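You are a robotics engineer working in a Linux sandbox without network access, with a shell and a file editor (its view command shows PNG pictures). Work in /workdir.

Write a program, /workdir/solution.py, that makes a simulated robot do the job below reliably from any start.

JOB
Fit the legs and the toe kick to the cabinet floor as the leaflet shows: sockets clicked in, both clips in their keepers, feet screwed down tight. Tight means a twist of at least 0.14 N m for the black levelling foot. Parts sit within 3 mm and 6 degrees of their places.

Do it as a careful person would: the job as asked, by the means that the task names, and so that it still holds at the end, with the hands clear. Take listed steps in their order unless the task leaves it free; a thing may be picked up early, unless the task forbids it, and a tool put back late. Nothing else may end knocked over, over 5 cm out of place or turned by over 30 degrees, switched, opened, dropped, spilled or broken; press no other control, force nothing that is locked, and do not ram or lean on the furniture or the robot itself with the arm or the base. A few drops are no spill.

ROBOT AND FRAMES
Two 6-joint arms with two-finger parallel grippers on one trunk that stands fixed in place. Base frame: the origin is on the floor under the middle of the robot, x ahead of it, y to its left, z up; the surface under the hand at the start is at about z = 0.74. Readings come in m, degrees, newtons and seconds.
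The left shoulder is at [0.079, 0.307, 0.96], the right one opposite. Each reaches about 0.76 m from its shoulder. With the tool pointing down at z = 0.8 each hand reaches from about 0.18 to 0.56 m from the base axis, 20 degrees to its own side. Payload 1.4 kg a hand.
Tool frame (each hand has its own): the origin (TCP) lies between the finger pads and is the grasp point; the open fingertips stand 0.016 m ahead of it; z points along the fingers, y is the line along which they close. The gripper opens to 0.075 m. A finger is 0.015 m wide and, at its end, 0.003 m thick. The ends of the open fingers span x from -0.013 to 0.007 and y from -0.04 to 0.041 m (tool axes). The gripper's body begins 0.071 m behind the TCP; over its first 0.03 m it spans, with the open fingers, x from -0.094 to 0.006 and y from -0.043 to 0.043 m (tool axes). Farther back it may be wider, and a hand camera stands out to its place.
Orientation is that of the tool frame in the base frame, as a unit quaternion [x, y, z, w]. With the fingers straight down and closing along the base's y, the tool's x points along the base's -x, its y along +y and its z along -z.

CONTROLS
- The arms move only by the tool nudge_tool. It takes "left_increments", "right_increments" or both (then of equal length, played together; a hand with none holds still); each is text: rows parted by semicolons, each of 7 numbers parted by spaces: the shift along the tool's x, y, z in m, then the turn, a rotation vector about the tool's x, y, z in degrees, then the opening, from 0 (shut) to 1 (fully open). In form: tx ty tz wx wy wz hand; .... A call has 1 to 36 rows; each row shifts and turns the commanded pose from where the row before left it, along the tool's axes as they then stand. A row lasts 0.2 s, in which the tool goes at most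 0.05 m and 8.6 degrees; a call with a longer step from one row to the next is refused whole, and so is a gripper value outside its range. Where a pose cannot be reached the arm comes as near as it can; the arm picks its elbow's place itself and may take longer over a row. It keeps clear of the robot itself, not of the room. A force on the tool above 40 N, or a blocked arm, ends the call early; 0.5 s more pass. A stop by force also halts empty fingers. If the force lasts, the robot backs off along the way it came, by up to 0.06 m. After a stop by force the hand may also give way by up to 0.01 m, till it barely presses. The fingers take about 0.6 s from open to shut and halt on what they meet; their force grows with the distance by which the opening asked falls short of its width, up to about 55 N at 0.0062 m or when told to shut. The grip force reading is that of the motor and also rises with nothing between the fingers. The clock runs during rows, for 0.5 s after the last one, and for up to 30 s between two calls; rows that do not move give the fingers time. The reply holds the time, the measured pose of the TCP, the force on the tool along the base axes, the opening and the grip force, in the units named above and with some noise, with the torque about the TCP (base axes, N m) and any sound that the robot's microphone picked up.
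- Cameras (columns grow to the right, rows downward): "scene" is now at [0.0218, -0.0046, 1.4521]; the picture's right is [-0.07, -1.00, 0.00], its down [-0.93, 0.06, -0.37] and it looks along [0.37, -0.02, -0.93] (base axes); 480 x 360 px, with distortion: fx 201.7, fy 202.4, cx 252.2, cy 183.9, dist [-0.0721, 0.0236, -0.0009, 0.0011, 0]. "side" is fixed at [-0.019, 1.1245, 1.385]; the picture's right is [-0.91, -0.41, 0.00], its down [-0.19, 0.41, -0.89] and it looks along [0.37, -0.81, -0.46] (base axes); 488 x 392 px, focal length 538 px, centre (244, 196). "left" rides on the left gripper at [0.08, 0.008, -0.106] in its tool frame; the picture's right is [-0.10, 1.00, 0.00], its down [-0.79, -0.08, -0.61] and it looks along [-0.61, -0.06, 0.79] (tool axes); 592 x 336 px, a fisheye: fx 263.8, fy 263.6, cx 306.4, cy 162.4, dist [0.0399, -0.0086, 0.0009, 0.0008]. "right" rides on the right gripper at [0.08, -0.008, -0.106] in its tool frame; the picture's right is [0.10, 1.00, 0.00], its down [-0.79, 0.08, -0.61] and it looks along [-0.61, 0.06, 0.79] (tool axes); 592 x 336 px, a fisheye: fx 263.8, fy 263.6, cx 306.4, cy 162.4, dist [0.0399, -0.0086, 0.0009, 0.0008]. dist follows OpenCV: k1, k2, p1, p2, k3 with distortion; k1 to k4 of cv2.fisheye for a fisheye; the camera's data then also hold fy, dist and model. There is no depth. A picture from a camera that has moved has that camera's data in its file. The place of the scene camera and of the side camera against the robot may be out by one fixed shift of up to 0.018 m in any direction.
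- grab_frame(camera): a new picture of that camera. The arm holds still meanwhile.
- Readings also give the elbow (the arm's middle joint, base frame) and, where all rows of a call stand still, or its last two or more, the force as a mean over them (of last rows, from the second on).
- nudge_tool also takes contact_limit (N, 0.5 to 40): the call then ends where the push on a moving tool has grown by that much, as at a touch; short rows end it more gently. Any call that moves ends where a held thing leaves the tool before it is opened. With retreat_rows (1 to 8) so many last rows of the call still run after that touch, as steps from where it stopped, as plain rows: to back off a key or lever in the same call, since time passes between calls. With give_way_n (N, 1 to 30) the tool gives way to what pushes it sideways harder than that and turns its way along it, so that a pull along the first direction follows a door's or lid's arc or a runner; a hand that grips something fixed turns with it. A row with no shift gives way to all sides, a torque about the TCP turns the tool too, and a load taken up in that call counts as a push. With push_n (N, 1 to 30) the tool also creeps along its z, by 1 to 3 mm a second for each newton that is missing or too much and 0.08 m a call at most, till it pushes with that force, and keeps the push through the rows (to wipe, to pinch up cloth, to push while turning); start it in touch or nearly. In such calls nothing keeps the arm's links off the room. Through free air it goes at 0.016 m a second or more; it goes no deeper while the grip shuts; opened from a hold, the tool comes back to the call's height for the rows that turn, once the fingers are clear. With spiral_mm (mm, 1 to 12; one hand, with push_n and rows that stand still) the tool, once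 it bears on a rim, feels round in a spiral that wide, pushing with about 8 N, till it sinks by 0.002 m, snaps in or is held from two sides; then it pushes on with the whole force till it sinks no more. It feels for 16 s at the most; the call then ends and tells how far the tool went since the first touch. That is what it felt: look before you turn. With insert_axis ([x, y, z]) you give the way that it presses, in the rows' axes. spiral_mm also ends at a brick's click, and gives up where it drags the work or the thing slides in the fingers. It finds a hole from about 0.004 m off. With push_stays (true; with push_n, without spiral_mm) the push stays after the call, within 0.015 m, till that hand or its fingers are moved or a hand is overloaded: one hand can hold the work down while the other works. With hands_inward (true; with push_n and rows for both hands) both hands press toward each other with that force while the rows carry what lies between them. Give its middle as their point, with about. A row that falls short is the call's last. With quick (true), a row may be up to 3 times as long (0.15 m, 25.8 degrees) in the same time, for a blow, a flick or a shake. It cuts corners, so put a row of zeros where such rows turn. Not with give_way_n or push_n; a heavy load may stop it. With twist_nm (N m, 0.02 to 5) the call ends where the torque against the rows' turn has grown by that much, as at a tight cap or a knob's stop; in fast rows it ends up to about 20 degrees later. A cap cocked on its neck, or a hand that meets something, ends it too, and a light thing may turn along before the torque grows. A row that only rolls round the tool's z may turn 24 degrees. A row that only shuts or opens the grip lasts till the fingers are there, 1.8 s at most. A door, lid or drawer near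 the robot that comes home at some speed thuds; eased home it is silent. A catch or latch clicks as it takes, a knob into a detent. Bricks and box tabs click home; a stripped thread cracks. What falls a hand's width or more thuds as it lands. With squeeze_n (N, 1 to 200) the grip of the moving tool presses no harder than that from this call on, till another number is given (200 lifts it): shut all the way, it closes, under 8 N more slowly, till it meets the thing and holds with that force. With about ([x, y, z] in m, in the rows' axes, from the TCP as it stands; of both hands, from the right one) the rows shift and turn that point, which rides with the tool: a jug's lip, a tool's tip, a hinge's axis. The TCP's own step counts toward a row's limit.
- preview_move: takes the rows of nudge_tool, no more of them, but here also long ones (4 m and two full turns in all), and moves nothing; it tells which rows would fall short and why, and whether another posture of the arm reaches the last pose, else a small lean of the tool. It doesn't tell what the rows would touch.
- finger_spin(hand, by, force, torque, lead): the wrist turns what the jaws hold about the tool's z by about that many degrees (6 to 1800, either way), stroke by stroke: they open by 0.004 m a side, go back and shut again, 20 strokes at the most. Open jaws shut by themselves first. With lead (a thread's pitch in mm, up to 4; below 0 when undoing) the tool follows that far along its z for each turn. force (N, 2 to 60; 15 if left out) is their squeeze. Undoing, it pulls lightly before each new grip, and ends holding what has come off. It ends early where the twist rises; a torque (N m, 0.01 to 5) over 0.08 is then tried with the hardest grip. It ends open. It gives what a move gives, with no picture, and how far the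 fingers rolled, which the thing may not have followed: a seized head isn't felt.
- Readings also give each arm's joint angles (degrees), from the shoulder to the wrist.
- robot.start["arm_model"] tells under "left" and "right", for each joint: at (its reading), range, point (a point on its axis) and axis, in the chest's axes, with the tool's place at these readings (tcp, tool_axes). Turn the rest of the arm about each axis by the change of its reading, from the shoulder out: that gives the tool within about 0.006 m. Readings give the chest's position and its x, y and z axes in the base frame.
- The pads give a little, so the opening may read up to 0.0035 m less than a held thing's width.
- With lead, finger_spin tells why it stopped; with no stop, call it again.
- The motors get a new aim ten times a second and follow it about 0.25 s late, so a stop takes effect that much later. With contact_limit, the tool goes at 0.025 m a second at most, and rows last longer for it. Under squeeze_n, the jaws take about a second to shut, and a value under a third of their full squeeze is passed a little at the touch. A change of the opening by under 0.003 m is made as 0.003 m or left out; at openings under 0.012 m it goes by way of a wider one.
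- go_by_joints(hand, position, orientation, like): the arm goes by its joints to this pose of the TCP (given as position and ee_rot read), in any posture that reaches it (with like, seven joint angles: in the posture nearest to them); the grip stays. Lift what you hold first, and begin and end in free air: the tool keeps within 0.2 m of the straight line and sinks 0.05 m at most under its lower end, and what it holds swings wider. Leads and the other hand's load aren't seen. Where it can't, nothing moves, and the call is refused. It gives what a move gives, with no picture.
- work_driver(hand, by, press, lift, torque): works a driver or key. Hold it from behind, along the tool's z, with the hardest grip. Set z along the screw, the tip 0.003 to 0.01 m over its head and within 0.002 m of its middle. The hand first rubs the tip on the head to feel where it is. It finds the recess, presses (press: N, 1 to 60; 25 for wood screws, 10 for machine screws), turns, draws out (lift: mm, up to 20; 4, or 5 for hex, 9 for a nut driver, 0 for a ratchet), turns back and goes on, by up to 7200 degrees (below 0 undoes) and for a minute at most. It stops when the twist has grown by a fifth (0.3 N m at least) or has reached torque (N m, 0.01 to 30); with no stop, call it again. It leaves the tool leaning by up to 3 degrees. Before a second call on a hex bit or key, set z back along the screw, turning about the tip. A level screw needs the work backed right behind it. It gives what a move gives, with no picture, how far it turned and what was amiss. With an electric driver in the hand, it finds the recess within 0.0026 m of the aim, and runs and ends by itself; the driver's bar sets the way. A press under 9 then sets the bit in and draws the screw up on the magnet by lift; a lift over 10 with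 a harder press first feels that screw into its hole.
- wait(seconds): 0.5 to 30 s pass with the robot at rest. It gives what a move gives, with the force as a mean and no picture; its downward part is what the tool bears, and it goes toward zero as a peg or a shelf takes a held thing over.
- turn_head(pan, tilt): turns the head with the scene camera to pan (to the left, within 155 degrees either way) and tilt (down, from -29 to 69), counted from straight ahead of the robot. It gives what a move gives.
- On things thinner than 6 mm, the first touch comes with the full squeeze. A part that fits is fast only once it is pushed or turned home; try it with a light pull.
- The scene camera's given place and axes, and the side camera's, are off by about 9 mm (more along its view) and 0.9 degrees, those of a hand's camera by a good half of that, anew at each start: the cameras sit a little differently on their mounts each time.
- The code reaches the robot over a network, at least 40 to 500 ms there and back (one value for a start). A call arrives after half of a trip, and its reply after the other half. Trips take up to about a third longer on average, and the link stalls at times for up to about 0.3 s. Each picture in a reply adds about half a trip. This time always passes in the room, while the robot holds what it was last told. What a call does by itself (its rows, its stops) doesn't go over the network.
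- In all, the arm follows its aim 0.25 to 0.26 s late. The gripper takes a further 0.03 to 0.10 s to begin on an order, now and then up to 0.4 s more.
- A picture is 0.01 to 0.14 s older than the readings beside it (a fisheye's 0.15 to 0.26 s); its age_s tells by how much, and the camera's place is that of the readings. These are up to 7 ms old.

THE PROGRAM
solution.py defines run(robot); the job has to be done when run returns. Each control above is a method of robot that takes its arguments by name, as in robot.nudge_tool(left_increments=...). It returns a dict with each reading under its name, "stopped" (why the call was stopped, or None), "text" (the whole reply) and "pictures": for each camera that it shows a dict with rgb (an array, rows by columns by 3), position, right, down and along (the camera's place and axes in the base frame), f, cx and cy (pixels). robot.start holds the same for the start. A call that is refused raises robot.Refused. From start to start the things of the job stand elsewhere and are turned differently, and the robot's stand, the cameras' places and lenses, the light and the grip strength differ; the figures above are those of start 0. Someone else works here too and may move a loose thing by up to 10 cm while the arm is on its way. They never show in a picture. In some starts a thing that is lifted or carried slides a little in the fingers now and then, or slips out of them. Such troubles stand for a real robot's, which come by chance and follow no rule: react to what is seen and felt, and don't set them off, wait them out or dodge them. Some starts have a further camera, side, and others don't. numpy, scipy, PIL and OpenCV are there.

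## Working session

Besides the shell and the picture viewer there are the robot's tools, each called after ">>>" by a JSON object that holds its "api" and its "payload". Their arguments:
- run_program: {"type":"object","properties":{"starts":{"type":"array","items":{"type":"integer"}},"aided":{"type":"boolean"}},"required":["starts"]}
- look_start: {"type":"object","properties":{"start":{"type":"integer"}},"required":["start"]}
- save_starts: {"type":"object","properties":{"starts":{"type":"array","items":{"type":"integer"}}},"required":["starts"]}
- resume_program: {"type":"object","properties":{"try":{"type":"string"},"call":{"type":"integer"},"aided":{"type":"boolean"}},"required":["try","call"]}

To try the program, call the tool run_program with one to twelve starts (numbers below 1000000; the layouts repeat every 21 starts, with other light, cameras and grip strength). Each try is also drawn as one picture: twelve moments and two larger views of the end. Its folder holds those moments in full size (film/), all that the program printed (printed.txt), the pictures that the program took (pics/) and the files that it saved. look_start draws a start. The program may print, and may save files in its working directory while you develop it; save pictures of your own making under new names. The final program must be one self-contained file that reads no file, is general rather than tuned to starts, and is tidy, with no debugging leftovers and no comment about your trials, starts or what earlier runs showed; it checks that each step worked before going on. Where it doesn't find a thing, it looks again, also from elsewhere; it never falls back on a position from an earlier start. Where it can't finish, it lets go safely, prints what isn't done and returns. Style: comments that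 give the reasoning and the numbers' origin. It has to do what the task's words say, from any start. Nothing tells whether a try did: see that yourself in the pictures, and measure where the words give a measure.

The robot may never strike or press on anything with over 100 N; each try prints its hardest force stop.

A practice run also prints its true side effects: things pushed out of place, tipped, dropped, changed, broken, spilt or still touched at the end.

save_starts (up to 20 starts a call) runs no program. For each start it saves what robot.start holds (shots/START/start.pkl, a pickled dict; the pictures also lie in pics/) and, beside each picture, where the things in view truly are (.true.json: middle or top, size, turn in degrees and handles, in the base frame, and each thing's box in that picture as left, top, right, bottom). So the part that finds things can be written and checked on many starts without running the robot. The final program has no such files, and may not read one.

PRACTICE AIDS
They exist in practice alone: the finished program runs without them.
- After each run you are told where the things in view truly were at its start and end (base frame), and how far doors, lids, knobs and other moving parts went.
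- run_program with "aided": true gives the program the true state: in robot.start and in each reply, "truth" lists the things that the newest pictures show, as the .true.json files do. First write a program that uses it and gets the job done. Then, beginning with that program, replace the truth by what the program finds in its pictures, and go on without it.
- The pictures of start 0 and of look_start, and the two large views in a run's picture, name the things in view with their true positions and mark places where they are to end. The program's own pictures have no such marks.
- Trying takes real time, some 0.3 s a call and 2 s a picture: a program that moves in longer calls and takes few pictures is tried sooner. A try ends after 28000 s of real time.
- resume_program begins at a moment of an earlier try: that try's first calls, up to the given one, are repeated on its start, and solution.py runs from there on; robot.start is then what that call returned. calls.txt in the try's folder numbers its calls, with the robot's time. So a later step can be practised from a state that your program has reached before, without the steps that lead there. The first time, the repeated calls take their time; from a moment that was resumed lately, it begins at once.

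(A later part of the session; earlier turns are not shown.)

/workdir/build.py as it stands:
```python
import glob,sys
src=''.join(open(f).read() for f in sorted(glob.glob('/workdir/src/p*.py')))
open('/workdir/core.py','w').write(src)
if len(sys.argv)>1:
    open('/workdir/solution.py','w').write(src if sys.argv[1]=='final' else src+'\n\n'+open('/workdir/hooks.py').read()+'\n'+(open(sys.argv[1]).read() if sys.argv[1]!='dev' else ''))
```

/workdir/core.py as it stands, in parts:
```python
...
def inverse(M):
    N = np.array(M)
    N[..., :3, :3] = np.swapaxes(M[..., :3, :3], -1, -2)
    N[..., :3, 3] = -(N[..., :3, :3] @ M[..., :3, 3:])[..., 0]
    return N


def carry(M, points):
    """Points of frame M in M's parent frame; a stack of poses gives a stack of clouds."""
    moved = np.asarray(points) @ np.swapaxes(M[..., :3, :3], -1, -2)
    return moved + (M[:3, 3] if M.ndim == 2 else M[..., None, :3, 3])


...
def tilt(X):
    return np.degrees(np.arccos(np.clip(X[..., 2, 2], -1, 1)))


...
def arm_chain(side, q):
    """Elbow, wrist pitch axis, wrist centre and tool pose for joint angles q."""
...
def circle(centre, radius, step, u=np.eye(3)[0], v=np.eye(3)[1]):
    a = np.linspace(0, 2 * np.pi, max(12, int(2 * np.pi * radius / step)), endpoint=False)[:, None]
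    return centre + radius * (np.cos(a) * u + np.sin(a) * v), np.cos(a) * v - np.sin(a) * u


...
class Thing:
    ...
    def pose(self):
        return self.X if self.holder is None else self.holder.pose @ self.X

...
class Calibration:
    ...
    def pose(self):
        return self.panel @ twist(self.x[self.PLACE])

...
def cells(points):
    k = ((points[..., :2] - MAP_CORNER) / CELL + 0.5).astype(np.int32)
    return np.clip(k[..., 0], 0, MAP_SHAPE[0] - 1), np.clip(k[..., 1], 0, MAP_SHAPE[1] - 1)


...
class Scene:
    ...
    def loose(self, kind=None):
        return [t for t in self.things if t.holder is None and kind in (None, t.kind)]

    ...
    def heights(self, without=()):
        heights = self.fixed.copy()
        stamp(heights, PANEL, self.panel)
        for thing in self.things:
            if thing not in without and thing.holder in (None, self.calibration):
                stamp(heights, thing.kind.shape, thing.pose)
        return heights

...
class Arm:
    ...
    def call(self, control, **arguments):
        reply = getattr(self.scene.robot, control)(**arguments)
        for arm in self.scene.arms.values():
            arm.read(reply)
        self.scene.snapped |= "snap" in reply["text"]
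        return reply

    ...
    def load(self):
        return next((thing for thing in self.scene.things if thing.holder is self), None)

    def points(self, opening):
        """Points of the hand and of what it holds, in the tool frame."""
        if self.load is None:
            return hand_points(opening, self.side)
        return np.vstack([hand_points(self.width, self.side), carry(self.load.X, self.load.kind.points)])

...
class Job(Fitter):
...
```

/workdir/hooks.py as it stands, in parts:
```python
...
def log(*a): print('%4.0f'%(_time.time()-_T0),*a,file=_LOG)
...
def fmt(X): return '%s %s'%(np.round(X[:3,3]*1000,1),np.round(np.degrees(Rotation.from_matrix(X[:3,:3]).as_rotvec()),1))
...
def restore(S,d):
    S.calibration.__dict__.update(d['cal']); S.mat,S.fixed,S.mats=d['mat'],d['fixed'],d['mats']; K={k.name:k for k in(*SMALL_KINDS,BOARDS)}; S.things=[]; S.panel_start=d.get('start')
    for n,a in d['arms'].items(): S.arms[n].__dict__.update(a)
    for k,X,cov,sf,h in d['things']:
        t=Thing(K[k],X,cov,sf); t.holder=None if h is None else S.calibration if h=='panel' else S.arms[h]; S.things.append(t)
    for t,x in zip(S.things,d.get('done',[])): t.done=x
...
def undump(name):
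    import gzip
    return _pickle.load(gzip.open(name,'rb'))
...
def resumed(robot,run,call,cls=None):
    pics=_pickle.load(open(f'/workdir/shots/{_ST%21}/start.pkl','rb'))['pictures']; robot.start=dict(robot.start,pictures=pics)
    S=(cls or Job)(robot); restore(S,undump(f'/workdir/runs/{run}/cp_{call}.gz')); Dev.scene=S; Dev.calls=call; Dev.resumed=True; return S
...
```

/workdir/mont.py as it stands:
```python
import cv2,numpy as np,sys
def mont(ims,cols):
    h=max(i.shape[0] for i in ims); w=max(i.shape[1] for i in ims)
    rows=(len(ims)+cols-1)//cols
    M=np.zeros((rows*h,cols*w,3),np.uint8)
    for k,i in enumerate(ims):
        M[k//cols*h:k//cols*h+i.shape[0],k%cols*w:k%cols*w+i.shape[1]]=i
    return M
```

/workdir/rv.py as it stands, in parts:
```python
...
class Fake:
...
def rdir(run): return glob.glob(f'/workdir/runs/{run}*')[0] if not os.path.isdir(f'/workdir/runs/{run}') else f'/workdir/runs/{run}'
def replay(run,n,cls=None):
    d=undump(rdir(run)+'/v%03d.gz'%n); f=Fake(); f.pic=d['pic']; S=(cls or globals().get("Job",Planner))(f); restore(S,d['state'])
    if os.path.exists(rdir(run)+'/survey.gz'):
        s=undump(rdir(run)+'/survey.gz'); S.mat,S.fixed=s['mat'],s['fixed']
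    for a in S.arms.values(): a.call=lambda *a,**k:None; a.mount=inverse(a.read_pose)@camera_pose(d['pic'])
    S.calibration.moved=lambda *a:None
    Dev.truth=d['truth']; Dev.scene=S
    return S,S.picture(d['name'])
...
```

```bash
cd /workdir && sed -n '/1235 >> lower/,/1282 call/p' runs/052_start112/log.txt | sed 's/  */ /g' | cut -c1-200; RAW=2 S=1.2 python3 rv.py 052_start112 3 5 7 17 >/dev/null
```

```text
1235 >> lower 763.0:1.4 761.9:0.9 759.2:2.0 758.9:3.1 758.6:3.5 758.2:4.5 757.9:7.0 [-158.7 -116.4 -56.6] [ -88.5 -154.7 -0.1]
1238 plan foot [303 206 757] left c23.7 g91 w3.0 lean35 room24 roll50 -> lean52 room13 roll84 [300 200 763] STAGE 1.3s
1244 picture 3 left call 1061
1245 learn panel_in q0.71 s0.70 n358 [-0.2 -2. -0.5] [-0.8 -0.2 0.2] off [ 0.3 0.8 -0.4 -2.5 -2. 1.2] panel err [-0.5 -1.6 -0.3] -0.4
1245 see True q0.78 s0.74 n99 c0.93 [-2.2 1.1 -8.1] [-1. -1.2 0. ] foot [ 0 -2 10] y0 t179/180 d0.16
1247 plan foot [303 203 765] left c20.9 g43 w0.0 lean37 room24 roll49 -> lean52 room13 roll83 [300 200 763] STAGE 1.4s
1249 settle 2 [-0.1 1.2 -0.4] [-0. -0.1 -0.1] F1
1251 !! TROUBLE the left hand has met something call 1067 pic 3 attempt step fit_foot bring carry_out grasp close_on settle come_again
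1251 CHECKPOINT 1067
1254 picture 4 scene call 1069
1254 learn panel_in q0.89 s0.89 n364 [ 0.6 -0.8 0.2] [ 0. 0.1 -0.1] off panel err [-0.9 -1.8 -0.3] -0.5
1254 CHECKPOINT 1069
1254 == STEP foot [419. 47.] call 1069 t2339 cpu11
1255 plan foot [303 203 765] left c21.2 g43 w0.0 lean36 room24 roll28 -> lean54 room29 roll-29 [ 300 -200 763] STAGE 1.3s
1259 picture 5 left call 1072
1259 learn panel_in q0.76 s0.75 n324 [-0.3 -1.2 -1. ] [-0.5 0.3 0.1] off [ 0.3 0.8 -0.4 -2.5 -2. 1.2] panel err [-1. -2. -0.3] -0.4
1259 see True q0.84 s0.84 n102 c0.91 [-0.3 -0. -1. ] [ 0.4 -0.9 0. ] foot [-1 -2 11] y0 t179/180 d0.17
1260 plan foot [302 203 766] left c21.3 g43 w0.0 lean37 room23 roll28 -> lean54 room29 roll-29 [ 300 -200 763] STAGE 1.3s
1262 settle 2 [ 0.1 -0.4 -0.3] [-0.1 -0.3 -0.3] F2
1264 !! TROUBLE the left hand has met something call 1079 pic 5 attempt step fit_foot bring carry_out grasp close_on settle come_again
1264 CHECKPOINT 1079
1266 picture 6 scene call 1081
1267 learn panel_in q0.89 s0.89 n343 [ 0.1 -0.4 0.2] [ 0. 0.1 -0.1] off panel err [-1.2 -2.1 -0.3] -0.5
1267 CHECKPOINT 1081
1267 == STEP foot [419. 46.] call 1081 t2366 cpu15
1268 plan foot [302 203 766] left c21.2 g43 w0.0 lean37 room24 roll-52 -> lean54 room29 roll-29 [ 300 -200 763] STAGE 1.5s
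1273 picture 7 left call 1084
1273 learn panel_in q0.74 s0.74 n131 [-0.6 -3.9 -3.2] [-0.2 0.4 -0.4] off [ 0.4 0.8 -0.4 -2.4 -2. 1.6] panel err [-1.6 -2.1 -0.3] -0.5
1273 see True q0.82 s0.82 n99 c0.94 [-0.9 -0.4 0.4] [-0.2 0.4 -0. ] foot [-2 -3 10] y0 t179/180 d0.17
1275 plan foot [301 202 765] left c21.5 g42 w0.0 lean45 room26 roll-47 -> lean45 room13 roll-81 [300 200 763] STAGE 1.4s
1277 settle 2 [0.4 0.4 0.4] [-0.2 -0.2 -0. ] F0
1280 settle 4 [-0.2 -2.1 -5.5] [-1.9 -0.8 0.8] F22
1281 !! TROUBLE the fingers closed to 0.018 m on the foot call 1092 pic 7 attempt step fit_foot bring carry_out grasp close_on
1281 CHECKPOINT 1092
1282 call 1093 nudge_tool {} left hand out of reach, approached as far as the arm can: row 1 (row 1: the arm can't take that pose from this posture; short by 0.0 m and 6.0 degrees)
1286 picture 8 scene call 1095
1286 learn panel_in q0.90 s0.89 n325 [0.1 0.1 0.3] [ 0.1 0.1 -0. ] off panel err [-1.6 -2.2 -0.3] -0.6
1286 CHECKPOINT 1095
1286 == STEP foot [418. 46.] call 1095 t2403 cpu18
1288 plan foot [301 202 765] right c21.8 g7 w0.0 lean53 room30 roll11 -> lean40 room9 roll-84 [ 300 -200 763] STAGE 1.5s
1296 picture 9 right call 1099
1296 see True q0.59 s0.55 n97 c0.79 [-3.1 -2. 5.2] [ 1.6 0.4 -0.1] foot [-3 -4 5] y0 t179/180 d0.14
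1298 plan foot [298 201 760] left c22.8 g7 w0.0 lean51 room8 roll-69 -> lean37 room14 roll85 [300 200 763] STAGE 1.4s
1306 picture 10 left call 1104
1307 learn panel_in q0.67 s0.66 n261 [-0.8 -2.8 2. ] [-0.3 -0.6 -0.3] off [ 0.3 0.8 -0.4 -2.3 -1.8 1.3] panel err [-1.8 -1.9 -0.4] -0.5
1307 see True q0.61 s0.58 n95 c0.85 [ 7.5 -2.6 1.1] [-0.7 -1.1 0. ] foot [-2 3 4] y0 t180/180 d0.13
1307 see False q0.12 s0.12 n13 c0.08 [0. 0. 0.] [0. 0. 0.] socket!=foot [-117 -174 7] y-58 t92/180 d0.26
1308 see False q0.12 s0.11 n13 c0.10 [0. 0. 0.] [0. 0. 0.] socket!=foot [-117 -174 7] y-58 t92/180 d0.26
1310 plan foot [299 208 759] left c24.4 g43 w0.0 lean38 room13 roll10 -> lean54 room29 roll-29 [ 300 -200 763] STAGE 1.5s
1315 picture 11 left call 1107
1315 learn panel_in q0.70 s0.70 n128 [-0.1 -1.2 -0.5] [-0.2 -0. 0.1] off [ 0.3 0.7 -0.3 -2.4 -2. 1.4] panel err [-2. -1.9 -0.3] -0.5
1316 see True q0.78 s0.73 n108 c0.95 [-3.1 2.6 -5.7] [ 0.2 -0.8 0. ] foot [-1 -1 10] y0 t179/180 d0.15
1316 add socket!=foot [-121 -107 4] y-58 t92/180 d0.24
1318 plan foot [300 204 765] left c22.8 g43 w0.0 lean38 room11 roll9 -> lean54 room29 roll-29 [ 300 -200 763] STAGE 1.4s
1321 picture 12 left call 1110
1322 learn panel_in q0.71 s0.71 n131 [ 0.1 -0.8 0. ] [-0.2 -0. -0. ] off [ 0.3 0.7 -0.4 -2.4 -2. 1.4] panel err [-2. -1.9 -0.3] -0.5
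1322 see True q0.80 s0.80 n108 c0.94 [-0.5 0.9 -0.5] [ 0.4 -0.4 0. ] foot [ 0 -2 10] y0 t178/180 d0.15
1324 plan foot [301 203 765] left c23.0 g43 w0.0 lean39 room11 roll9 -> lean54 room29 roll-29 [ 300 -200 763] STAGE 1.5s
1327 picture 13 left call 1113
1327 learn panel_in q0.76 s0.76 n140 [-0.4 1.7 0.7] [-0.2 -0.1 0.3] off [ 0.3 0.8 -0.3 -2.4 -1.9 1.4] panel err [-1.9 -1.9 -0.4] -0.5
1327 see True q0.81 s0.81 n109 c0.93 [ 1.3 -0.2 -0.1] [ 1.2 -0.1 0.2] foot [ 0 0 10] y0 t178/180 d0.15
1329 plan foot [301 205 765] left c23.9 g43 w0.0 lean40 room9 roll9 -> lean54 room29 roll-29 [ 300 -200 763] STAGE 1.6s
1333 picture 14 left call 1116
1333 learn panel_in q0.77 s0.77 n140 [ 0.4 -1.3 -0. ] [-0.2 -0. -0.2] off [ 0.3 0.7 -0.3 -2.4 -2. 1.4] panel err [-2. -1.9 -0.3] -0.5
1333 see True q0.80 s0.79 n107 c0.93 [-0.6 1. -0.2] [ 0.8 -1. -0. ] foot [ 0 -2 11] y0 t176/180 d0.15
1334 add socket!=foot [-117 -69 11] y-58 t92/180 d0.22
1335 plan foot [301 203 766] right c29.6 g7 w0.0 lean50 room30 roll-2 -> lean40 room9 roll-84 [ 300 -200 763] STAGE 1.3s
1343 picture 15 right call 1121
1343 see False q0.47 s0.42 n76 c0.80 [ 0. -0. 0.] [0. 0. 0.] foot [ 0 -2 11] y0 t176/180 d0.15
1344 add foot [-1 -4 4] y0 t179/180 d0.14
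1346 plan foot [300 201 759] right c26.0 g55 w3.0 lean54 room29 roll-2 -> lean40 room9 roll-83 [ 300 -200 763] STAGE 1.5s
1348 settle 1 [-0.8 0.8 0.4] [0.4 0.3 0.6] F3
1350 settle 4 [-0.6 -1.8 -1.7] [-0.4 0.2 -0.1] F2
1352 >> grasped foot w46.3 call 1129
1361 picture 16 right call 1133
1361 learn panel_in q0.76 s0.75 n322 [ 0.1 -0.7 -1.2] [-0.3 0. -0. ] off [-0.1 0.5 -0.1 -1.8 0.7 -2. ] panel err [-2. -1.9 -0.4] -0.5
1361 see True q0.58 s0.58 n65 c0.75 [ 0.2 -0.1 1.8] [ 1.9 1. -0. ] foot [-1 -3 2] y0 t92/90 d0.14
1361 >> watch 16 q0.58 [ -18.9 -124.1 -39.1] [ -1.4 -92.3 -1.4] TRUE [ -35.5 -124.9 -57.9] y-2 t90
1365 settle 1 [-0. 1.1 0.3] [ 0.2 -0.1 -0.1] F2
1370 >> lower 775.2:1.2 773.5:1.4 772.6:0.9 771.4:2.5 771.2:4.1 770.6:19.4 [ -17. -118.6 -63.1] [ -0.3 -88.3 -0.4]
1375 plan foot [ 308 -182 768] left c11.6 g18 w0.0 lean46 room29 roll-33 -> lean45 room30 roll69 [420 240 740] STAGE 1.3s
1382 picture 17 left call 1147
1383 learn panel_in q0.68 s0.68 n114 [ 1.2 -0.2 0.4] [ 0. 0. -0.3] off [ 0.3 0.8 -0.3 -2.3 -1.9 1.5] panel err [-2. -1.9 -0.4] -0.5
1383 see True q0.69 s0.67 n98 c0.89 [6.5 1. 3.2] [-1.8 -0.3 0.1] foot [ 0 -2 1] y0 t87/90 d0.17
1384 plan foot [ 303 -179 765] left c11.2 g18 w0.0 lean44 room29 roll-32 -> lean45 room30 roll69 [420 240 740] STAGE 1.3s
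1387 settle 2 [-0.2 -0.5 -0.1] [-0. -0.1 -0. ] F1
1387 settle 1 [-0.4 -0.6 -0.2] [-0.2 0. -0.1] F2
1389 >> grasped foot w46.3 call 1153
1397 call 1155 nudge_tool {} stopped in row 17 (left hand): the force on the tool passed its limit at 40 N (the readings are from after the stop); the commanded pose is now the measured one
1397 !! TROUBLE the left arm was stopped on its way: stopped in row 17 (left hand): the force on the tool passed its limit at 40 N (the readings are from after the stop); the commanded pose is now the
1397 CHECKPOINT 1155
1401 picture 18 scene call 1157
1402 learn panel_in q0.89 s0.89 n301 [0.4 0.3 0.3] [ 0.1 0.1 -0. ] off panel err [-1.9 -2. -0.4] -0.5
1402 plan foot [168 527 987] left c6.5 g0 w0.0 lean45 room15 roll73 -> lean45 room15 roll73 [520 240 740] STAGE 0.1s
1407 picture 19 left call 1160
1408 see True q0.86 s0.85 n83 c0.86 [ 0.5 -0.7 0.2] [ 0.8 -1.2 -0.8] foot [-1 1 4] y0 t2/6 d0.17
1408 >> watch 19 q0.86 [-193.7 -21.7 -63.7] [ 1.2 1.8 -2.3] TRUE [-190.5 -23.2 -67.9] y4 t6
1410 settle 2 [-0.9 0.5 -1.5] [ 0.6 -0. -0.3] F7
1414 >> lower 781.1:6.1 780.6:7.6 780.8:11.2 780.4:11.3 780.3:14.2 [-192. -20.9 -78.6] [ 0.5 -1.3 -1.3]
1415 CHECKPOINT 1169
1415 == STEP foot [418. 47.] call 1169 t2604 cpu47
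1415 plan foot [516 240 766] left c1.8 g25 w0.0 lean6 room16 roll19 -> lean7 room18 roll-11 [418 47 827] final 0.0s
1418 picture 20 left call 1172
1418 learn panel_in q0.68 s0.68 n203 [-0.3 1. -1.5] [ 0.1 0.2 -0.1] off [ 0.3 0.7 -0.3 -2.2 -2.1 1.4] panel err [-1.7 -2. -0.4] -0.6
1418 see True q0.78 s0.76 n89 c0.87 [ 0.7 0.3 -6.7] [-0.2 1.1 0.2] foot [-4 -3 4] y0 t2/0 d0.21
1418 plan foot [517 239 759] left c2.5 g25 w0.0 lean8 room17 roll20 -> lean7 room18 roll-11 [418 47 827] final 0.0s
1420 settle 1 [-0.1 -1. -1.3] [ 0.1 -0.2 0.1] F3
1421 settle 1 [-1.3 -0. -0.6] [-0.1 0.3 -0.1] F2
1423 >> grasped foot w46.1 call 1177
1426 picture 21 left call 1180
1426 learn panel_in q0.81 s0.81 n528 [0.1 0.9 1.7] [-0.2 -0.4 0. ] off [ 0.2 0.9 -0.3 -2.2 -1.9 1.4] panel err [-1.4 -1.6 -0.4] -0.6
1426 see True q0.70 s0.68 n84 c0.91 [ 0.9 1.5 -3. ] [ 0.7 -0.6 -0.1] foot [-1 0 0] y0 t1/2 d0.16
1426 >> watch 21 q0.70 [-0.3 -2.1 30.5] [ 0.1 1. -0. ] TRUE [ 1.6 -1.9 30.1] y4 t2
1428 settle 1 [ 0.9 0.5 -0.2] [ 0.5 -0.5 0.2] F2
1430 picture 22 left call 1183
1430 learn panel_in q0.79 s0.79 n520 [ 1.4 -1.4 0.1] [-0.2 -0. -0.3] off [ 0.3 0.9 -0.3 -2.2 -1.8 1.5] panel err [-1.5 -1.8 -0.4] -0.6
1430 see True q0.72 s0.72 n86 c0.90 [ 0.7 0.6 -0.6] [ 0.9 -1.1 0. ] foot [-2 -1 0] y0 t2/1 d0.17
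1430 >> watch 22 q0.72 [ 0.5 0.3 21.4] [ 0.5 -1.5 0.1] TRUE [ 0.6 1.1 21.1] y4 t1
1434 settle 3 [-0.1 0.7 0.8] [-0.1 0. 0.1] F3
1443 >> work 1187 [0.3 1.5 8.9] [ 0. 0.1 -0.3] F [ 2.6 -2.2 7.6] T [-0.11, -0.07, 0.02] w46.1
1449 picture 23 left call 1193
1450 learn panel_in q0.75 s0.75 n264 [-2.1 0.3 -1.1] [-0.1 0.1 0.1] off [ 0.3 0.8 -0.4 -2.3 -2.2 1.4] panel err [-1.4 -1.5 -0.4] -0.6
1450 see True q0.80 s0.79 n103 c0.89 [ 2.1 -0.2 1.8] [ 0. 1.2 -0. ] foot [ 0 -4 1] y0 t1/0 d0.18
1450 >> measure 23 True q0.80 [ 2.1 -0.2 11.4] [ 0. 1.2 -0. ] TRUE [-0.4 -0.9 10.1] y4 t0
1451 settle 1 [-1.7 0. -0.9] [ 0. -0.1 -1.3] F2
1453 settle 3 [-0. -0.2 -0.4] [ 0. 0.2 -0. ] F2
1454 picture 24 left call 1199
1454 learn panel_in q0.71 s0.70 n272 [ 1.2 -1.5 -0.6] [-0.2 -0. -0.2] off [ 0.3 0.7 -0.4 -2.3 -2. 1.5] panel err [-1.4 -1.7 -0.4] -0.6
1454 see True q0.80 s0.79 n119 c0.90 [ 2.5 -0.2 1.4] [0. 1.4 0. ] foot [ 0 -5 1] y0 t1/0 d0.16
1454 >> measure 24 True q0.80 [ 2.5 -0.2 11. ] [0. 1.4 0. ] TRUE [-0.4 -0.9 10.1] y4 t0
1456 settle 2 [-0.3 -1.1 0.4] [ 0.1 -0.2 0.2] F1
1464 >> work 1203 F [-2.6 1. 3.4] T [-0.08, 0.05, 0.05] w47.0
1469 >> work 1204 F [ 2. -1.9 7.2] T [-0.04, 0.09, 0.08] w47.0
1469 >> stroke left [ -97.5 -322.5] lean8 False -322 h9.4
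1471 >> work 1206 F [-0.3 0.3 -0.3] T [0.04, -0.03, -0.06] w64.1
1473 settle 2 [-1. 0.1 -1.2] [ 0.2 0.2 -0.3] F2
1474 picture 25 left call 1210
1474 learn panel_in q0.71 s0.71 n272 [ 0.5 -0.3 0.3] [-0.1 -0. -0.1] off [ 0.3 0.7 -0.4 -2.3 -2. 1.6] panel err [-1.3 -1.7 -0.4] -0.7
1474 see True q0.80 s0.79 n118 c0.89 [ 2.8 -0.1 0.4] [ 0.2 1.1 -0. ] foot [ 0 -5 2] y0 t1/0 d0.16
1474 >> measure 25 True q0.80 [ 2.8 -0.1 9.8] [ 0.2 1.1 -0. ] TRUE [-0.4 -0.9 8.1] y4 t0
1475 settle 2 [-1.3 -1.1 -0.8] [ 0.1 -0.1 0.1] F2
1484 >> work 1214 F [-3.9 2.4 0.8] T [-0.02, -0.04, 0.06] w46.8
1489 >> work 1215 F [ 1.8 -1.6 3.8] T [-0.07, 0.03, 0.11] w46.8
1491 >> stroke left [ -97.5 -322.5] lean8 False -322 h8.2
1493 >> work 1217 F [ 2.1 -0.2 -1.3] T [0.0, -0.03, -0.01] w63.8
1496 settle 3 [-0.2 0.1 -0.9] [0.1 0.2 0.1] F3
1498 picture 26 left call 1222
1498 learn panel_in q0.71 s0.71 n270 [0. 0.1 0.4] [0. 0. 0.] off [ 0.3 0.7 -0.4 -2.3 -2. 1.6] panel err [-1.3 -1.7 -0.4] -0.7
1498 see True q0.79 s0.78 n115 c0.91 [ 2.7 -0.4 -0.1] [-0. 1.3 0. ] foot [ 0 -5 1] y0 t1/0 d0.16
1498 >> measure 26 True q0.79 [ 2.7 -0.4 8.1] [-0. 1.3 0. ] TRUE [-0.4 -0.9 7.1] y6 t0
1498 settle 0 [-0.2 0.2 -0.8] [0.1 0.2 0.3] F2
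1507 >> work 1224 F [ 3.3 -3.4 3.9] T [-0.02, 0.05, 0.07] w47.0
1513 >> work 1225 F [ 2.1 -1.1 4.6] T [0.02, 0.12, 0.05] w47.0
1514 >> stroke left [ -97.5 -322.5] lean8 False -322 h6.6
1516 >> work 1227 F [ 2.8 -1.6 -0.1] T [0.01, -0.04, 0.02] w64.1
1518 settle 3 [ 0. 0.1 -1.6] [-0.1 0.2 0.1] F2
1520 picture 27 left call 1232
1520 learn panel_in q0.71 s0.71 n272 [-0.2 -0.3 -0.9] [-0.1 0.1 -0. ] off [ 0.3 0.7 -0.4 -2.3 -2. 1.6] panel err [-1.3 -1.8 -0.4] -0.7
1520 see True q0.79 s0.78 n115 c0.90 [ 2.7 -0.2 -0.4] [ 0.1 1.2 -0. ] foot [ 0 -5 1] y0 t1/0 d0.16
1520 >> measure 27 True q0.79 [ 2.7 -0.2 6.2] [ 0.1 1.2 -0. ] TRUE [-0.4 -0.9 5.1] y6 t0
1521 settle 1 [0.1 0.1 0.7] [ 0.1 -0.2 -0.1] F4
1528 >> work 1235 F [ 0.9 -1.2 5.4] T [-0.07, 0.06, 0.06] w47.0
1534 >> work 1236 F [ 0.3 -0.2 4.9] T [-0.03, 0.09, 0.07] w47.0
1535 >> stroke left [ -97.5 -322.5] lean8 False -322 h4.6
1539 >> work 1238 F [ 2.9 -1.5 0. ] T [-0.02, 0.0, -0.07] w64.1
1542 settle 3 [-0.4 -0.5 1.4] [ 0.1 0.1 -0.3] F1
1543 picture 28 left call 1243
1543 learn panel_in q0.70 s0.70 n269 [-0.8 0.8 0.1] [-0. 0.1 0. ] off [ 0.3 0.7 -0.4 -2.3 -2.1 1.6] panel err [-1.3 -1.7 -0.4] -0.7
1543 see True q0.79 s0.78 n117 c0.90 [2.2 0.1 0.2] [0.1 1.4 0. ] foot [ 0 -5 2] y0 t1/0 d0.16
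1543 >> measure 28 True q0.79 [2.2 0.1 4.8] [0.1 1.4 0. ] TRUE [-0.4 -0.9 3.1] y6 t0
1544 settle 1 [-0.2 0.1 -1.5] [-0.1 -0. -0.1] F2
1554 >> work 1246 F [-4.6 2.1 0.6] T [-0.08, 0.05, 0.07] w47.0
1560 >> work 1247 F [ 2.5 -2.2 5.9] T [-0.02, 0.18, 0.06] w47.0
1561 >> stroke left [ -97.5 -322.5] lean8 False -322 h3.2
1564 >> work 1249 F [ 4.1 -2.1 0.5] T [-0.02, -0.04, -0.03] w64.1
1566 settle 3 [ 0.5 1.3 -0. ] [ 0. 0. -0.1] F2
1568 picture 29 left call 1254
1568 learn panel_in q0.70 s0.70 n275 [ 0.5 -0.5 -0.6] [-0.1 0. -0. ] off [ 0.3 0.7 -0.4 -2.3 -2. 1.6] panel err [-1.3 -1.8 -0.4] -0.7
1568 see True q0.78 s0.77 n113 c0.90 [ 2.9 -0.3 -0.1] [0.1 1.2 0. ] foot [ 0 -5 1] y0 t1/0 d0.16
1568 >> measure 29 True q0.78 [ 2.9 -0.3 3.2] [0.1 1.2 0. ] TRUE [-0.4 -0.9 2.1] y-8 t0
1568 settle 0 [ 0.1 1. -0.3] [-0. 0.1 -0.2] F2
1575 >> work 1256 F [-0.3 -1.3 0. ] T [0.0, 0.03, 0.06] w47.0
1579 >> work 1257 F [ 1.4 -1.2 2.4] T [-0.06, 0.02, 0.05] w47.0
1582 >> work 1258 F [ 2.7 -2.4 3.4] T [-0.13, 0.09, 0.05] w47.0
1585 >> work 1259 F [ 2. -2. 4.3] T [-0.08, 0.05, 0.04] w47.0
1586 >> stroke left [ -97.5 -322.5] lean8 False -322 h1.6
1589 >> work 1261 F [-0.6 0.8 -1. ] T [0.04, 0.0, -0.01] w64.1
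1591 settle 3 [-0.4 0.8 -0.7] [ 0.1 0.2 -0.1] F2
1592 picture 30 left call 1266
1592 learn panel_in q0.70 s0.70 n273 [ 0.3 -0.3 -0.1] [-0. 0. -0.] off [ 0.3 0.7 -0.4 -2.3 -2. 1.6] panel err [-1.3 -1.8 -0.4] -0.7
1593 see True q0.80 s0.79 n118 c0.89 [ 2.8 -0.4 0.1] [0. 1.2 0. ] foot [ 0 -5 1] y0 t1/0 d0.16
1593 >> measure 30 True q0.80 [ 2.8 -0.4 1.8] [0. 1.2 0. ] TRUE [-0.4 -0.9 0.1] y-6 t0
1593 settle 0 [-0.5 0.5 -0.4] [ 0. 0.2 -0.1] F1
1598 >> work 1268 F [-4.3 2. 0.3] T [-0.05, -0.02, 0.05] w47.0
1602 call 1269 nudge_tool {'twist_nm': 0.07} stopped in row 9 (left hand): the torque grew by the amount asked; the commanded pose is now the measured one
1602 >> work 1269 F [-0.3 1.2 3.3] T [-0.05, -0.07, -0.03] w47.0
1604 >> work 1270 F [-4.1 -0.7 -1.1] T [-0.07, 0.05, 0.05] w46.8
1606 >> work 1271 F [-3.6 0.3 -1.4] T [-0.11, 0.01, 0.04] w46.8
1607 >> work 1272 F [ 2.6 -3.1 1.6] T [-0.08, 0.06, 0.14] w46.8
1608 >> work 1273 F [-4. 1.4 -3.5] T [-0.09, 0.07, 0.21] w46.8
1610 >> work 1274 F [ 3.8 -4.6 1.1] T [-0.07, 0.03, 0.25] w46.8
1611 >> work 1275 F [-5.6 2.2 -2.9] T [-0.11, 0.07, 0.28] w46.8
1613 >> work 1276 F [ 2.6 -2.2 2.3] T [-0.06, 0.06, 0.27] w46.8
1614 >> work 1277 F [ 0.1 -1.8 0.5] T [-0.04, 0.07, 0.26] w46.8
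1616 >> work 1278 F [-5.3 1.7 -2.9] T [-0.09, 0.06, 0.27] w46.8
1621 >> work 1280 F [-1.8 -1.7 -0.4] T [-0.03, -0.02, 0.44] w46.8
1623 >> work 1281 F [ 3.5 -3.4 1.6] T [-0.06, 0.02, 0.21] w46.3
1624 >> work 1282 F [-0.9 -0.7 -1.1] T [-0.08, 0.0, 0.25] w46.3
1626 >> work 1283 F [ 1.7 -3.8 0.1] T [-0.07, -0.01, 0.42] w46.3
1627 >> work 1284 F [-2.4 -0.4 -3.1] T [-0.1, -0.01, 0.53] w46.3
1630 >> stroke left [ -97.5 -322.5] lean8 True -234 h0.8
1631 picture 31 left call 1288
1631 learn panel_in q0.67 s0.67 n269 [-0.8 1.2 0.1] [-0.1 0.3 0.3] off [ 0.3 0.8 -0.3 -2.3 -2.1 1.3] panel err [-1.1 -1.8 -0.4] -0.6
1631 see True q0.80 s0.79 n116 c0.89 [-1.7 -0.4 -0.8] [ 0.4 -1.4 0. ] foot [-1 0 0] y0 t1/0 d0.16
1631 >> measure 31 True q0.80 [-1.7 -0.4 0. ] [ 0.4 -1.4 0. ] TRUE [-0.4 0.1 0.1] y4 t0
1632 == result foot True [-0. 0. 0.] [0. 0. 0.] TRUE [-0.4 0.1 0.1] y4 t0
```

View /workdir/tmp/a.png

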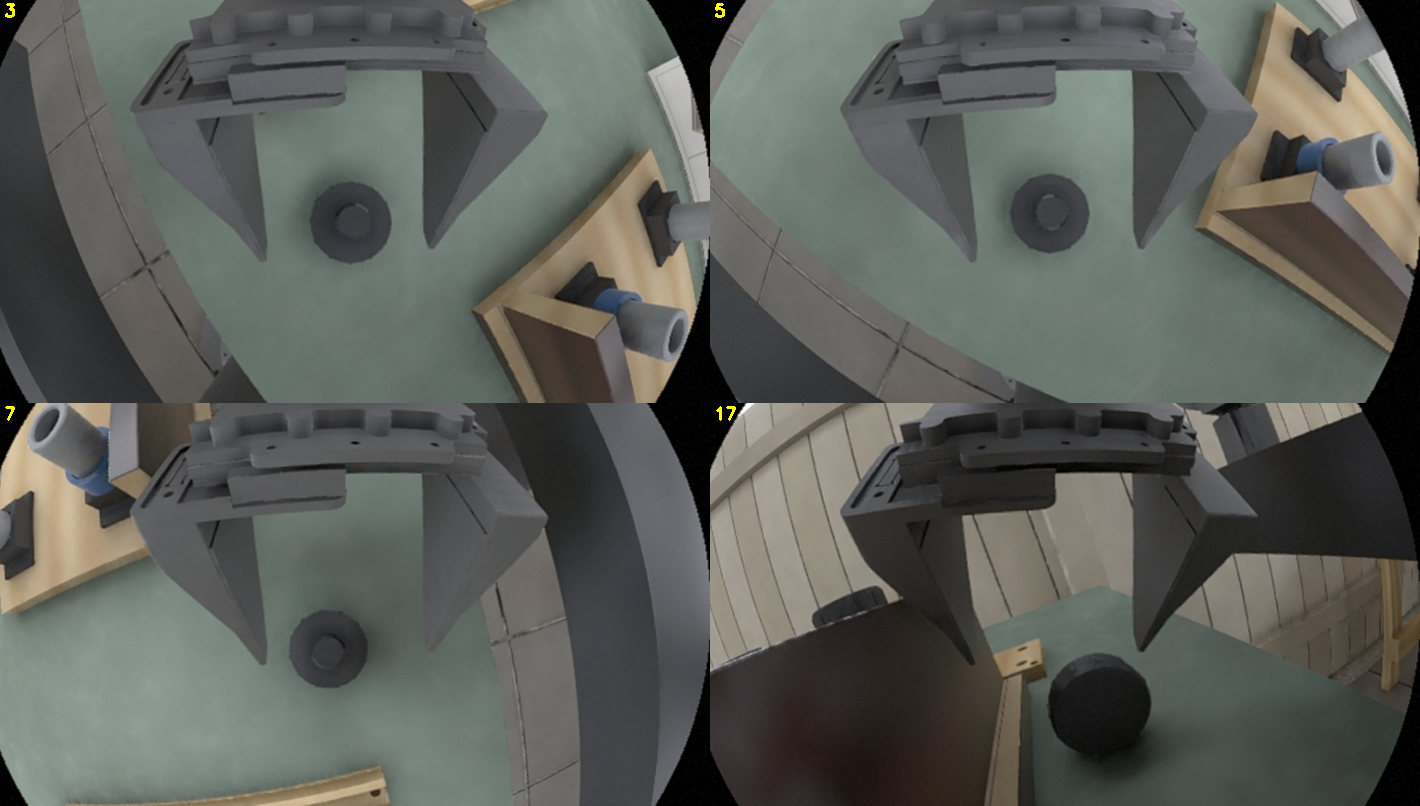

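```bash
cd /workdir && cat > t66.py <<'EOF'
from rv import *
import rv; rv.log=lambda *a:None
for c in (1067,1079,1092,1155):
    S=Job(Fake()); restore(S,undump(rdir('052')+'/cp_%d.gz'%c)); a=S.arms['left']; H=S.heights(S.loose())
    P=a.points(a.width); W=carry(a.pose,P); g=W[:,2]-H[cells(W)]; k=np.argsort(g)[:4]
    print(c,'tcp',a.pose[:3,3]*1000,'lean',180-tilt(a.pose),'q',a.joints,'F',a.force,'T',np.round(a.torque,2).tolist(),'w',a.width*1000)
    for i in k: print('   ',P[i]*1000,W[i]*1000,round(g[i]*1000,1))
    print('   arm pts',arm_chain(1,a.joints)[0]*1000, 'aim',a.aim[:3,3]*1000)
EOF
python3 t66.py; grep -E "^ *(1066|1067|1078|1154|1155|1156)\b" runs/052_start112/calls.txt | cut -c1-300; head -c 600 runs/052_start112/calls.txt
```

```text
1067 tcp [292.  200.8 782.2] lean 36.55357694890819 q [  3.   39.1 119.9  44.9 -28.9  53.3] F [ 0.7  1.3 -1.7] T [0.06, 0.0, -0.04] w 74.89999999999999
    [-92.  -37.4 -66. ] [376.1 285.3 779.9] 20.9
    [-94. -46. -68.] [385.  283.9 780.2] 21.2
    [-94. -23. -68.] [364.4 294.2 780.5] 21.5
    [-94.   0. -68.] [343.9 304.5 780.9] 21.9
   arm pts [[ 246.2  309.8 1164.9]
 [ 389.9  317.3  957.7]
 [ 359.9  315.7  890. ]] aim [298.  206.3 786.6]
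1079 tcp [294.  198.8 781. ] lean 37.13706587678985 q [ -5.4  49.9  99.5  64.7 -19.4  30.9] F [ 2.3  0.  -2. ] T [0.03, -0.08, -0.02] w 74.89999999999999
    [-92.   37.4 -66. ] [368.6 291.8 778.8] 19.8
    [-92.   58.5 -66. ] [357.2 309.4 779.1] 20.1
    [-94.  46. -68.] [366.3 300.5 779.3] 20.3
    [ -9.5 -41.2  12.5] [316.3 164.4 764.6] 24.6
   arm pts [[ 281.   279.1 1130. ]
 [ 456.5  262.5  949.7]
 [ 415.2  266.4  888.4]] aim [300.5 207.8 791.8]
1092 tcp [298.6 201.8 770.5] lean 47.6173665281614 q [-50.3  50.9 109.7  53.5  38.5 -46.1] F [-0.2 -4.8 20.2] T [-1.86, 0.83, 0.19] w 18.2
    [-94.  46. -68.] [313.8  80.2 746.8] 6.8
    [-94.  23. -68.] [291.5  86.2 746.8] 6.8
    [-94.   0. -68.] [269.3  92.1 746.9] 6.9
    [-92.   30.1 -66. ] [299.1  87.1 746.9] 6.9
   arm pts [[ 203.6  127.  1126.5]
 [ 291.8   20.8  915.3]
 [ 265.3   52.7  854.1]] aim [317.9 202.7 763.8]
1155 tcp [416.1 238.  784.2] lean 45.64277630838191 q [ 12.7  51.2 100.   45.5 -42.2  69.5] F [-0.3  1.8 -0.1] T [0.14, -0.07, 0.1] w 46.300000000000004
    [-23.1  -8.1  22.5] [423.8 238.  752. ] 12.0
    [-25.5  -4.7  20. ] [420.4 241.4 752. ] 12.0
    [-19.8  -9.3  25.8] [425.  233.3 752. ] 12.0
    [-26.3  -0.   19.2] [415.8 242.7 752. ] 12.0
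   arm pts [[ 280.2  349.6 1125.4]
 [ 446.7  387.1  939.6]
 [ 425.9  382.5  868.8]] aim [415.9 234.2 781.8]
1066 2332.8 s nudge_tool
1067 2334.0 s nudge_tool
1078 2359.2 s nudge_tool
1154 2572.7 s nudge_tool
1155 2576.8 s nudge_tool
1156 2581.9 s nudge_tool
1 2.9 s nudge_tool
2 6.9 s nudge_tool
3 8.3 s turn_head
4 8.6 s grab_frame
5 16.5 s nudge_tool
6 19.3 s wait
7 19.6 s grab_frame
8 23.1 s nudge_tool
9 24.4 s wait
10 24.7 s grab_frame
11 29.5 s nudge_tool
12 30.8 s wait
13 31.1 s grab_frame
14 37.6 s nudge_tool
15 42.5 s nudge_tool
16 43.8 s wait
17 44.1 s grab_frame
18 48.5 s nudge_tool
19 49.8 s wait
20 50.1 s grab_frame
21 56.8 s nudge_tool
22 58.1 s wait
23 58.4 s grab_frame
24 71.1 s nudge_tool
25 72.4 s wait
26 72.7 s grab_frame
27 76.2 s nudge_tool
28 77.5 s wait
29 77.8 s grab_frame
30 81.9 s nudge_tool
31 83.2 s wait
32 83.5 s grab_fr
```

```bash
cd /workdir && cat > t67.py <<'EOF'
from rv import *
import rv; rv.log=lambda *a:None
S=Job(Fake()); restore(S,undump(rdir(sys.argv[1])+'/cp_%d.gz'%int(sys.argv[2]))); a=S.arms[sys.argv[3]]; H=S.heights()
im=cv2.applyColorMap(np.uint8(np.clip((H-0.74)/0.13,0,1)**0.5*255),cv2.COLORMAP_VIRIDIS); im=cv2.resize(im,None,fx=2,fy=2,interpolation=0)
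W=carry(a.pose,a.points(a.width))
for w in W:
    r,c=cells(w); cv2.circle(im,(int(c*2),int(r*2)),2,(0,0,255) if w[2]-H[r,c]<0.025 else (255,255,255),-1)
im=np.ascontiguousarray(im[200:900,200:1500][::-1,::-1])
S2,v=replay(sys.argv[1],int(sys.argv[4])); b=cv2.resize(v.rgb[:,:,::-1].astype('uint8'),None,fx=1.9,fy=1.9)
cv2.imwrite('tmp/a.png',mont([cv2.resize(im,None,fx=.7,fy=.7),b],2))
print(a.load.X if a.load else '', a.lead)
EOF
python3 t67.py 052 1155 left 18
```

```text
[[ 0.4 -0.6  0.7 -0. ]
 [-0.9 -0.5  0.  -0. ]
 [ 0.4 -0.6 -0.7  0. ]
 [ 0.   0.   0.   1. ]] [-0.  -0.5  0.9 -2.2 -0.6 -3.5]
```

View /workdir/tmp/a.png

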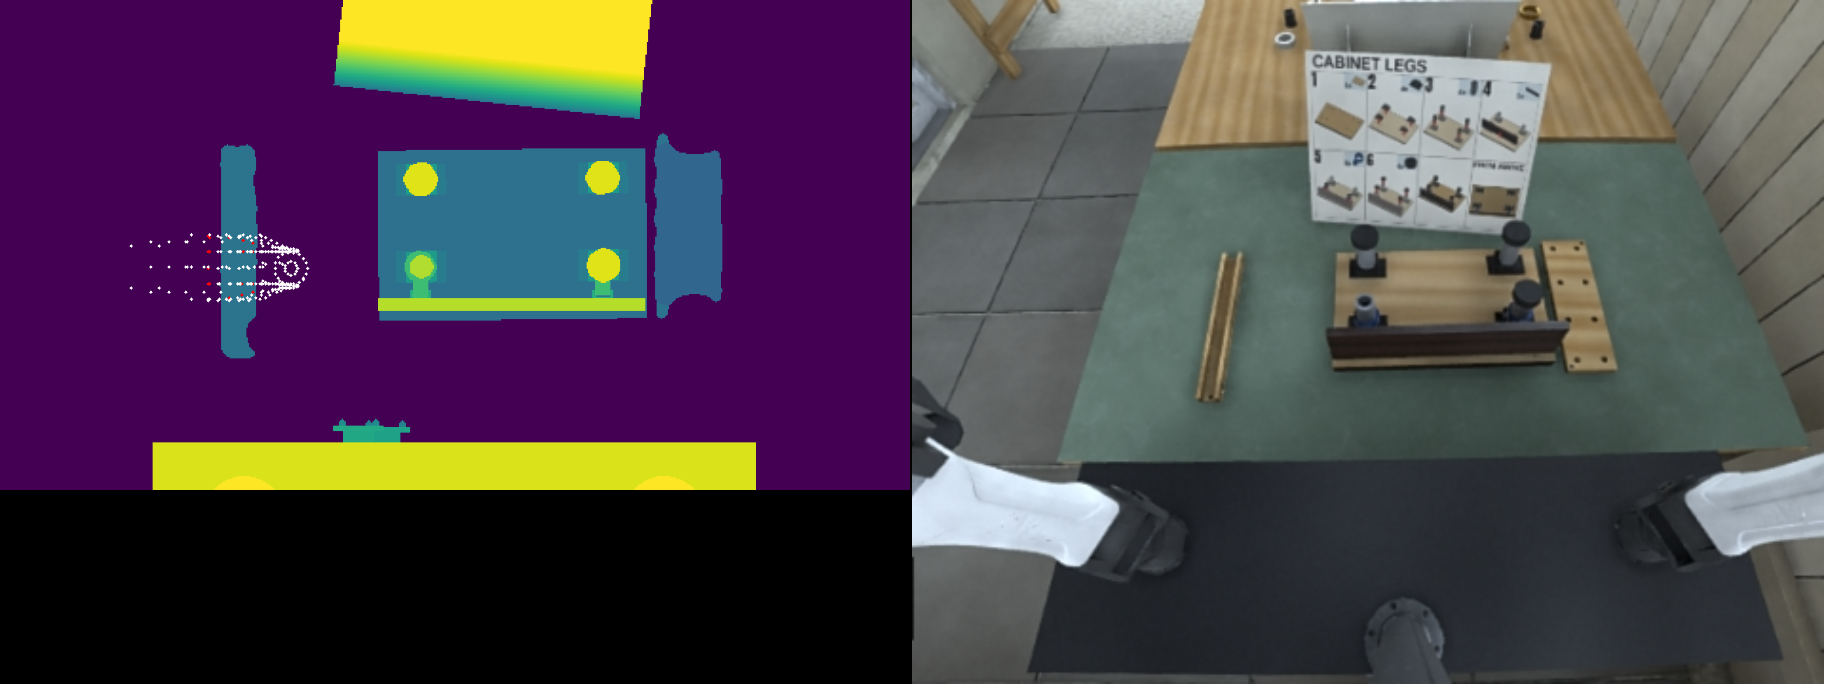

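```bash
cd /workdir && cat > t68.py <<'EOF'
from rv import *
import rv; rv.log=lambda *a:None
for n in (3,5,7,8,10,11,12,14,17,18,19,20,21):
    d=undump(rdir('052')+'/v%03d.gz'%n)['state']['arms']['left']; print(n,fmt(inverse(d['aim'])@d['read_pose']),(d['read_pose']-d['aim'])[:3,3]*1000)
EOF
python3 t68.py; grep -h "out of reach" runs/04[78]*/log.txt | cut -c1-260 | head
```

```text
3 [6.1 4.6 8.4] [ 1.1 -1.  -1.6] [-9.2 -6.  -3.1]
5 [ 7.5 -0.8  9.3] [ 1.  -0.7 -1.7] [-9.8 -6.2 -2.8]
7 [-10.6  -8.1  -4.4] [ 1.7 -0.  -2.7] [-10.9  -8.2  -3.1]
8 [ 2.6 -3.5 22. ] [-0.7  0.4  0.6] [  0.3  -4.6 -21.9]
10 [13.8  0.3 16.7] [-0.3  0.8 -1. ] [  0.9  -3.5 -21.4]
11 [-15.4  -6.1  12.5] [ 0.7 -0.5  0.4] [  3.7  -6.  -19.5]
12 [-17.2  -5.1  13. ] [ 0.2 -0.7  0.4] [  4.5  -5.2 -21. ]
14 [-17.7  -7.   12.4] [-0.2 -0.6  0.3] [  4.6  -7.1 -21.1]
17 [ 9.6 -4.2 16.8] [-0.2  0.4 -0.5] [  1.4  -3.6 -19.4]
18 [-1.7 -3.4 -1.5] [-0.2 -0.4 -0.3] [ 3.9 -0.3  1.3]
19 [-2.4  0.2  0.2] [-0.9 -1.7  0.4] [-0.2  1.6 -1.8]
20 [ 1.8 -2.1  0.1] [-0.5  0.4 -0.2] [-1.3 -2.4 -0.3]
21 [ 1.5 -1.7  4.3] [-0.4  1.1 -0.1] [-1.9 -0.3 -4.4]
 452   call 306 nudge_tool {} right hand out of reach, approached as far as the arm can: row 7 (row 7: the arm is stretched; short by 0.007 m and 1.0 degrees)
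 456   call 311 nudge_tool {} right hand out of reach, approached as far as the arm can: row 3 (row 3: the arm is stretched; short by 0.026 m and 0.0 degrees)
 272   call 173 nudge_tool {} right hand out of reach, approached as far as the arm can: row 3 (row 3: the arm would meet the robot's body; short by 0.006 m and 1.0 degrees) | heard: snap
 273   call 174 nudge_tool {} right hand out of reach, approached as far as the arm can: row 1 (row 1: the arm would meet the robot's body; short by 0.036 m and 8.0 degrees)
1039   call 756 nudge_tool {} left hand out of reach, approached as far as the arm can: row 1 (row 1: the arm can't take that pose from this posture; short by 0.0 m and 3.0 degrees)
1040   call 757 nudge_tool {} left hand out of reach, approached as far as the arm can: row 1 (row 1: the arm can't take that pose from this posture; short by 0.012 m and 3.0 degrees)
1059   call 770 nudge_tool {} left hand out of reach, approached as far as the arm can: row 1 (row 1: the arm can't take that pose from this posture; short by 0.0 m and 3.0 degrees)
1245   call 887 nudge_tool {} right hand out of reach, approached as far as the arm can: row 1 (row 1: the arm can't take that pose from this posture; short by 0.0 m and 3.0 degrees)
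1482   call 984 nudge_tool {} right hand out of reach, approached as far as the arm can: row 3 (row 3: the arm can't take that pose from this posture; short by 0.013 m and 0.0 degrees)
1919   call 1276 nudge_tool {} left hand out of reach, approached as far as the arm can: row 1 (row 1: joint 4 at its end (1 is at the shoulder); short by 0.009 m and 3.0 degrees)
```

```bash
cd /workdir && cat > e9.py <<'EOF'
@guarded
def run(robot):
    S=resumed(robot,'048_start140',48); arm=S.arms['left']
    def raw(d,n,rest=3):
        R=arm.read_pose[:3,:3]; rows=['%.5f %.5f %.5f %.3f %.3f %.3f 1'%(*(R.T@np.array(d[:3])),*d[3:])]*n+['0 0 0 0 0 0 1']*rest
        r=arm.call('nudge_tool',left_increments='; '.join(rows)); log('>>',d,n,arm.read_pose[:3,3]*1000,arm.joints,r['stopped'])
    raw([0,0,0.02,0,0,0],3)
    raw([0.04,0,0,0,0,0],4)
    raw([0,0,0,0,0,0],1)
    raw([-0.03,0,0,0,0,0],3)
    raw([0,0,0,0,0,8],8)
    raw([0,0,0,0,0,0],1)
    raw([0,0,0,0,0,-8],4)
    raw([0,0,0,8,0,0],20)
    raw([0,0,0,0,0,0],1)
    raw([0,0,0,-8,0,0],4)
EOF
python3 build.py e9.py
```

```text
(no output)
```

>>> {"api": "resume_program", "payload": {"try": "048_start140", "call": 48, "aided": true}}

```text
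start 140: the program ran to its end; ended at 143 s after 10 calls; force stops 0; side effects: none; picture: runs/053_start140/film.png
truly, at the start (base frame, m): cabinet floor panel middle [0.525, 0.102, 0.749], turned 85.0 degrees; grey cabinet leg middle [0.599, 0.424, 0.779], turned -3.0 degrees; grey cabinet leg middle [0.626, 0.346, 0.779], turned -67.0 degrees; grey cabinet leg middle [0.312, -0.148, 0.779], turned 110.0 degrees; grey cabinet leg middle [0.491, -0.349, 0.779], turned 51.0 degrees; blue toe kick clip middle [0.804, 0.373, 0.75], turned 98.0 degrees; blue toe kick clip middle [0.698, -0.261, 0.75], turned 129.0 degrees; brown toe kick board middle [0.319, 0.113, 0.782], turned -84.0 degrees; black leg socket middle [0.406, -0.33, 0.756], turned -36.0 degrees; black levelling foot middle [0.386, 0.352, 0.755], turned 163.0 degrees; black leg socket middle [0.781, -0.167, 0.756], turned -1.0 degrees; black levelling foot middle [0.557, 0.572, 0.755], turned 68.0 degrees; black leg socket middle [0.557, -0.393, 0.756], turned 94.0 degrees; black levelling foot middle [0.532, 0.367, 0.755], turned -141.0 degrees; black leg socket middle [0.596, -0.258, 0.758], turned 94.0 degrees; black levelling foot middle [0.406, 0.578, 0.755], turned 65.0 degrees
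truly, at the end (base frame, m): cabinet floor panel middle [0.525, 0.102, 0.749], turned 85.0 degrees; grey cabinet leg middle [0.599, 0.424, 0.779], turned -3.0 degrees; grey cabinet leg middle [0.626, 0.346, 0.779], turned -67.0 degrees; grey cabinet leg middle [0.312, -0.148, 0.779], turned 110.0 degrees; grey cabinet leg middle [0.491, -0.349, 0.779], turned 51.0 degrees; blue toe kick clip middle [0.804, 0.373, 0.75], turned 98.0 degrees; blue toe kick clip middle [0.698, -0.261, 0.75], turned 129.0 degrees; brown toe kick board middle [0.319, 0.113, 0.782], turned -84.0 degrees; black leg socket middle [0.406, -0.33, 0.756], turned -36.0 degrees; black levelling foot middle [0.386, 0.352, 0.755], turned 163.0 degrees; black leg socket middle [0.781, -0.167, 0.756], turned -1.0 degrees; black levelling foot middle [0.557, 0.572, 0.755], turned 68.0 degrees; black leg socket middle [0.557, -0.393, 0.756], turned 94.0 degrees; black levelling foot middle [0.532, 0.367, 0.755], turned -141.0 degrees; black leg socket middle [0.596, -0.258, 0.758], turned 94.0 degrees; black levelling foot middle [0.406, 0.578, 0.755], turned 65.0 degrees
```

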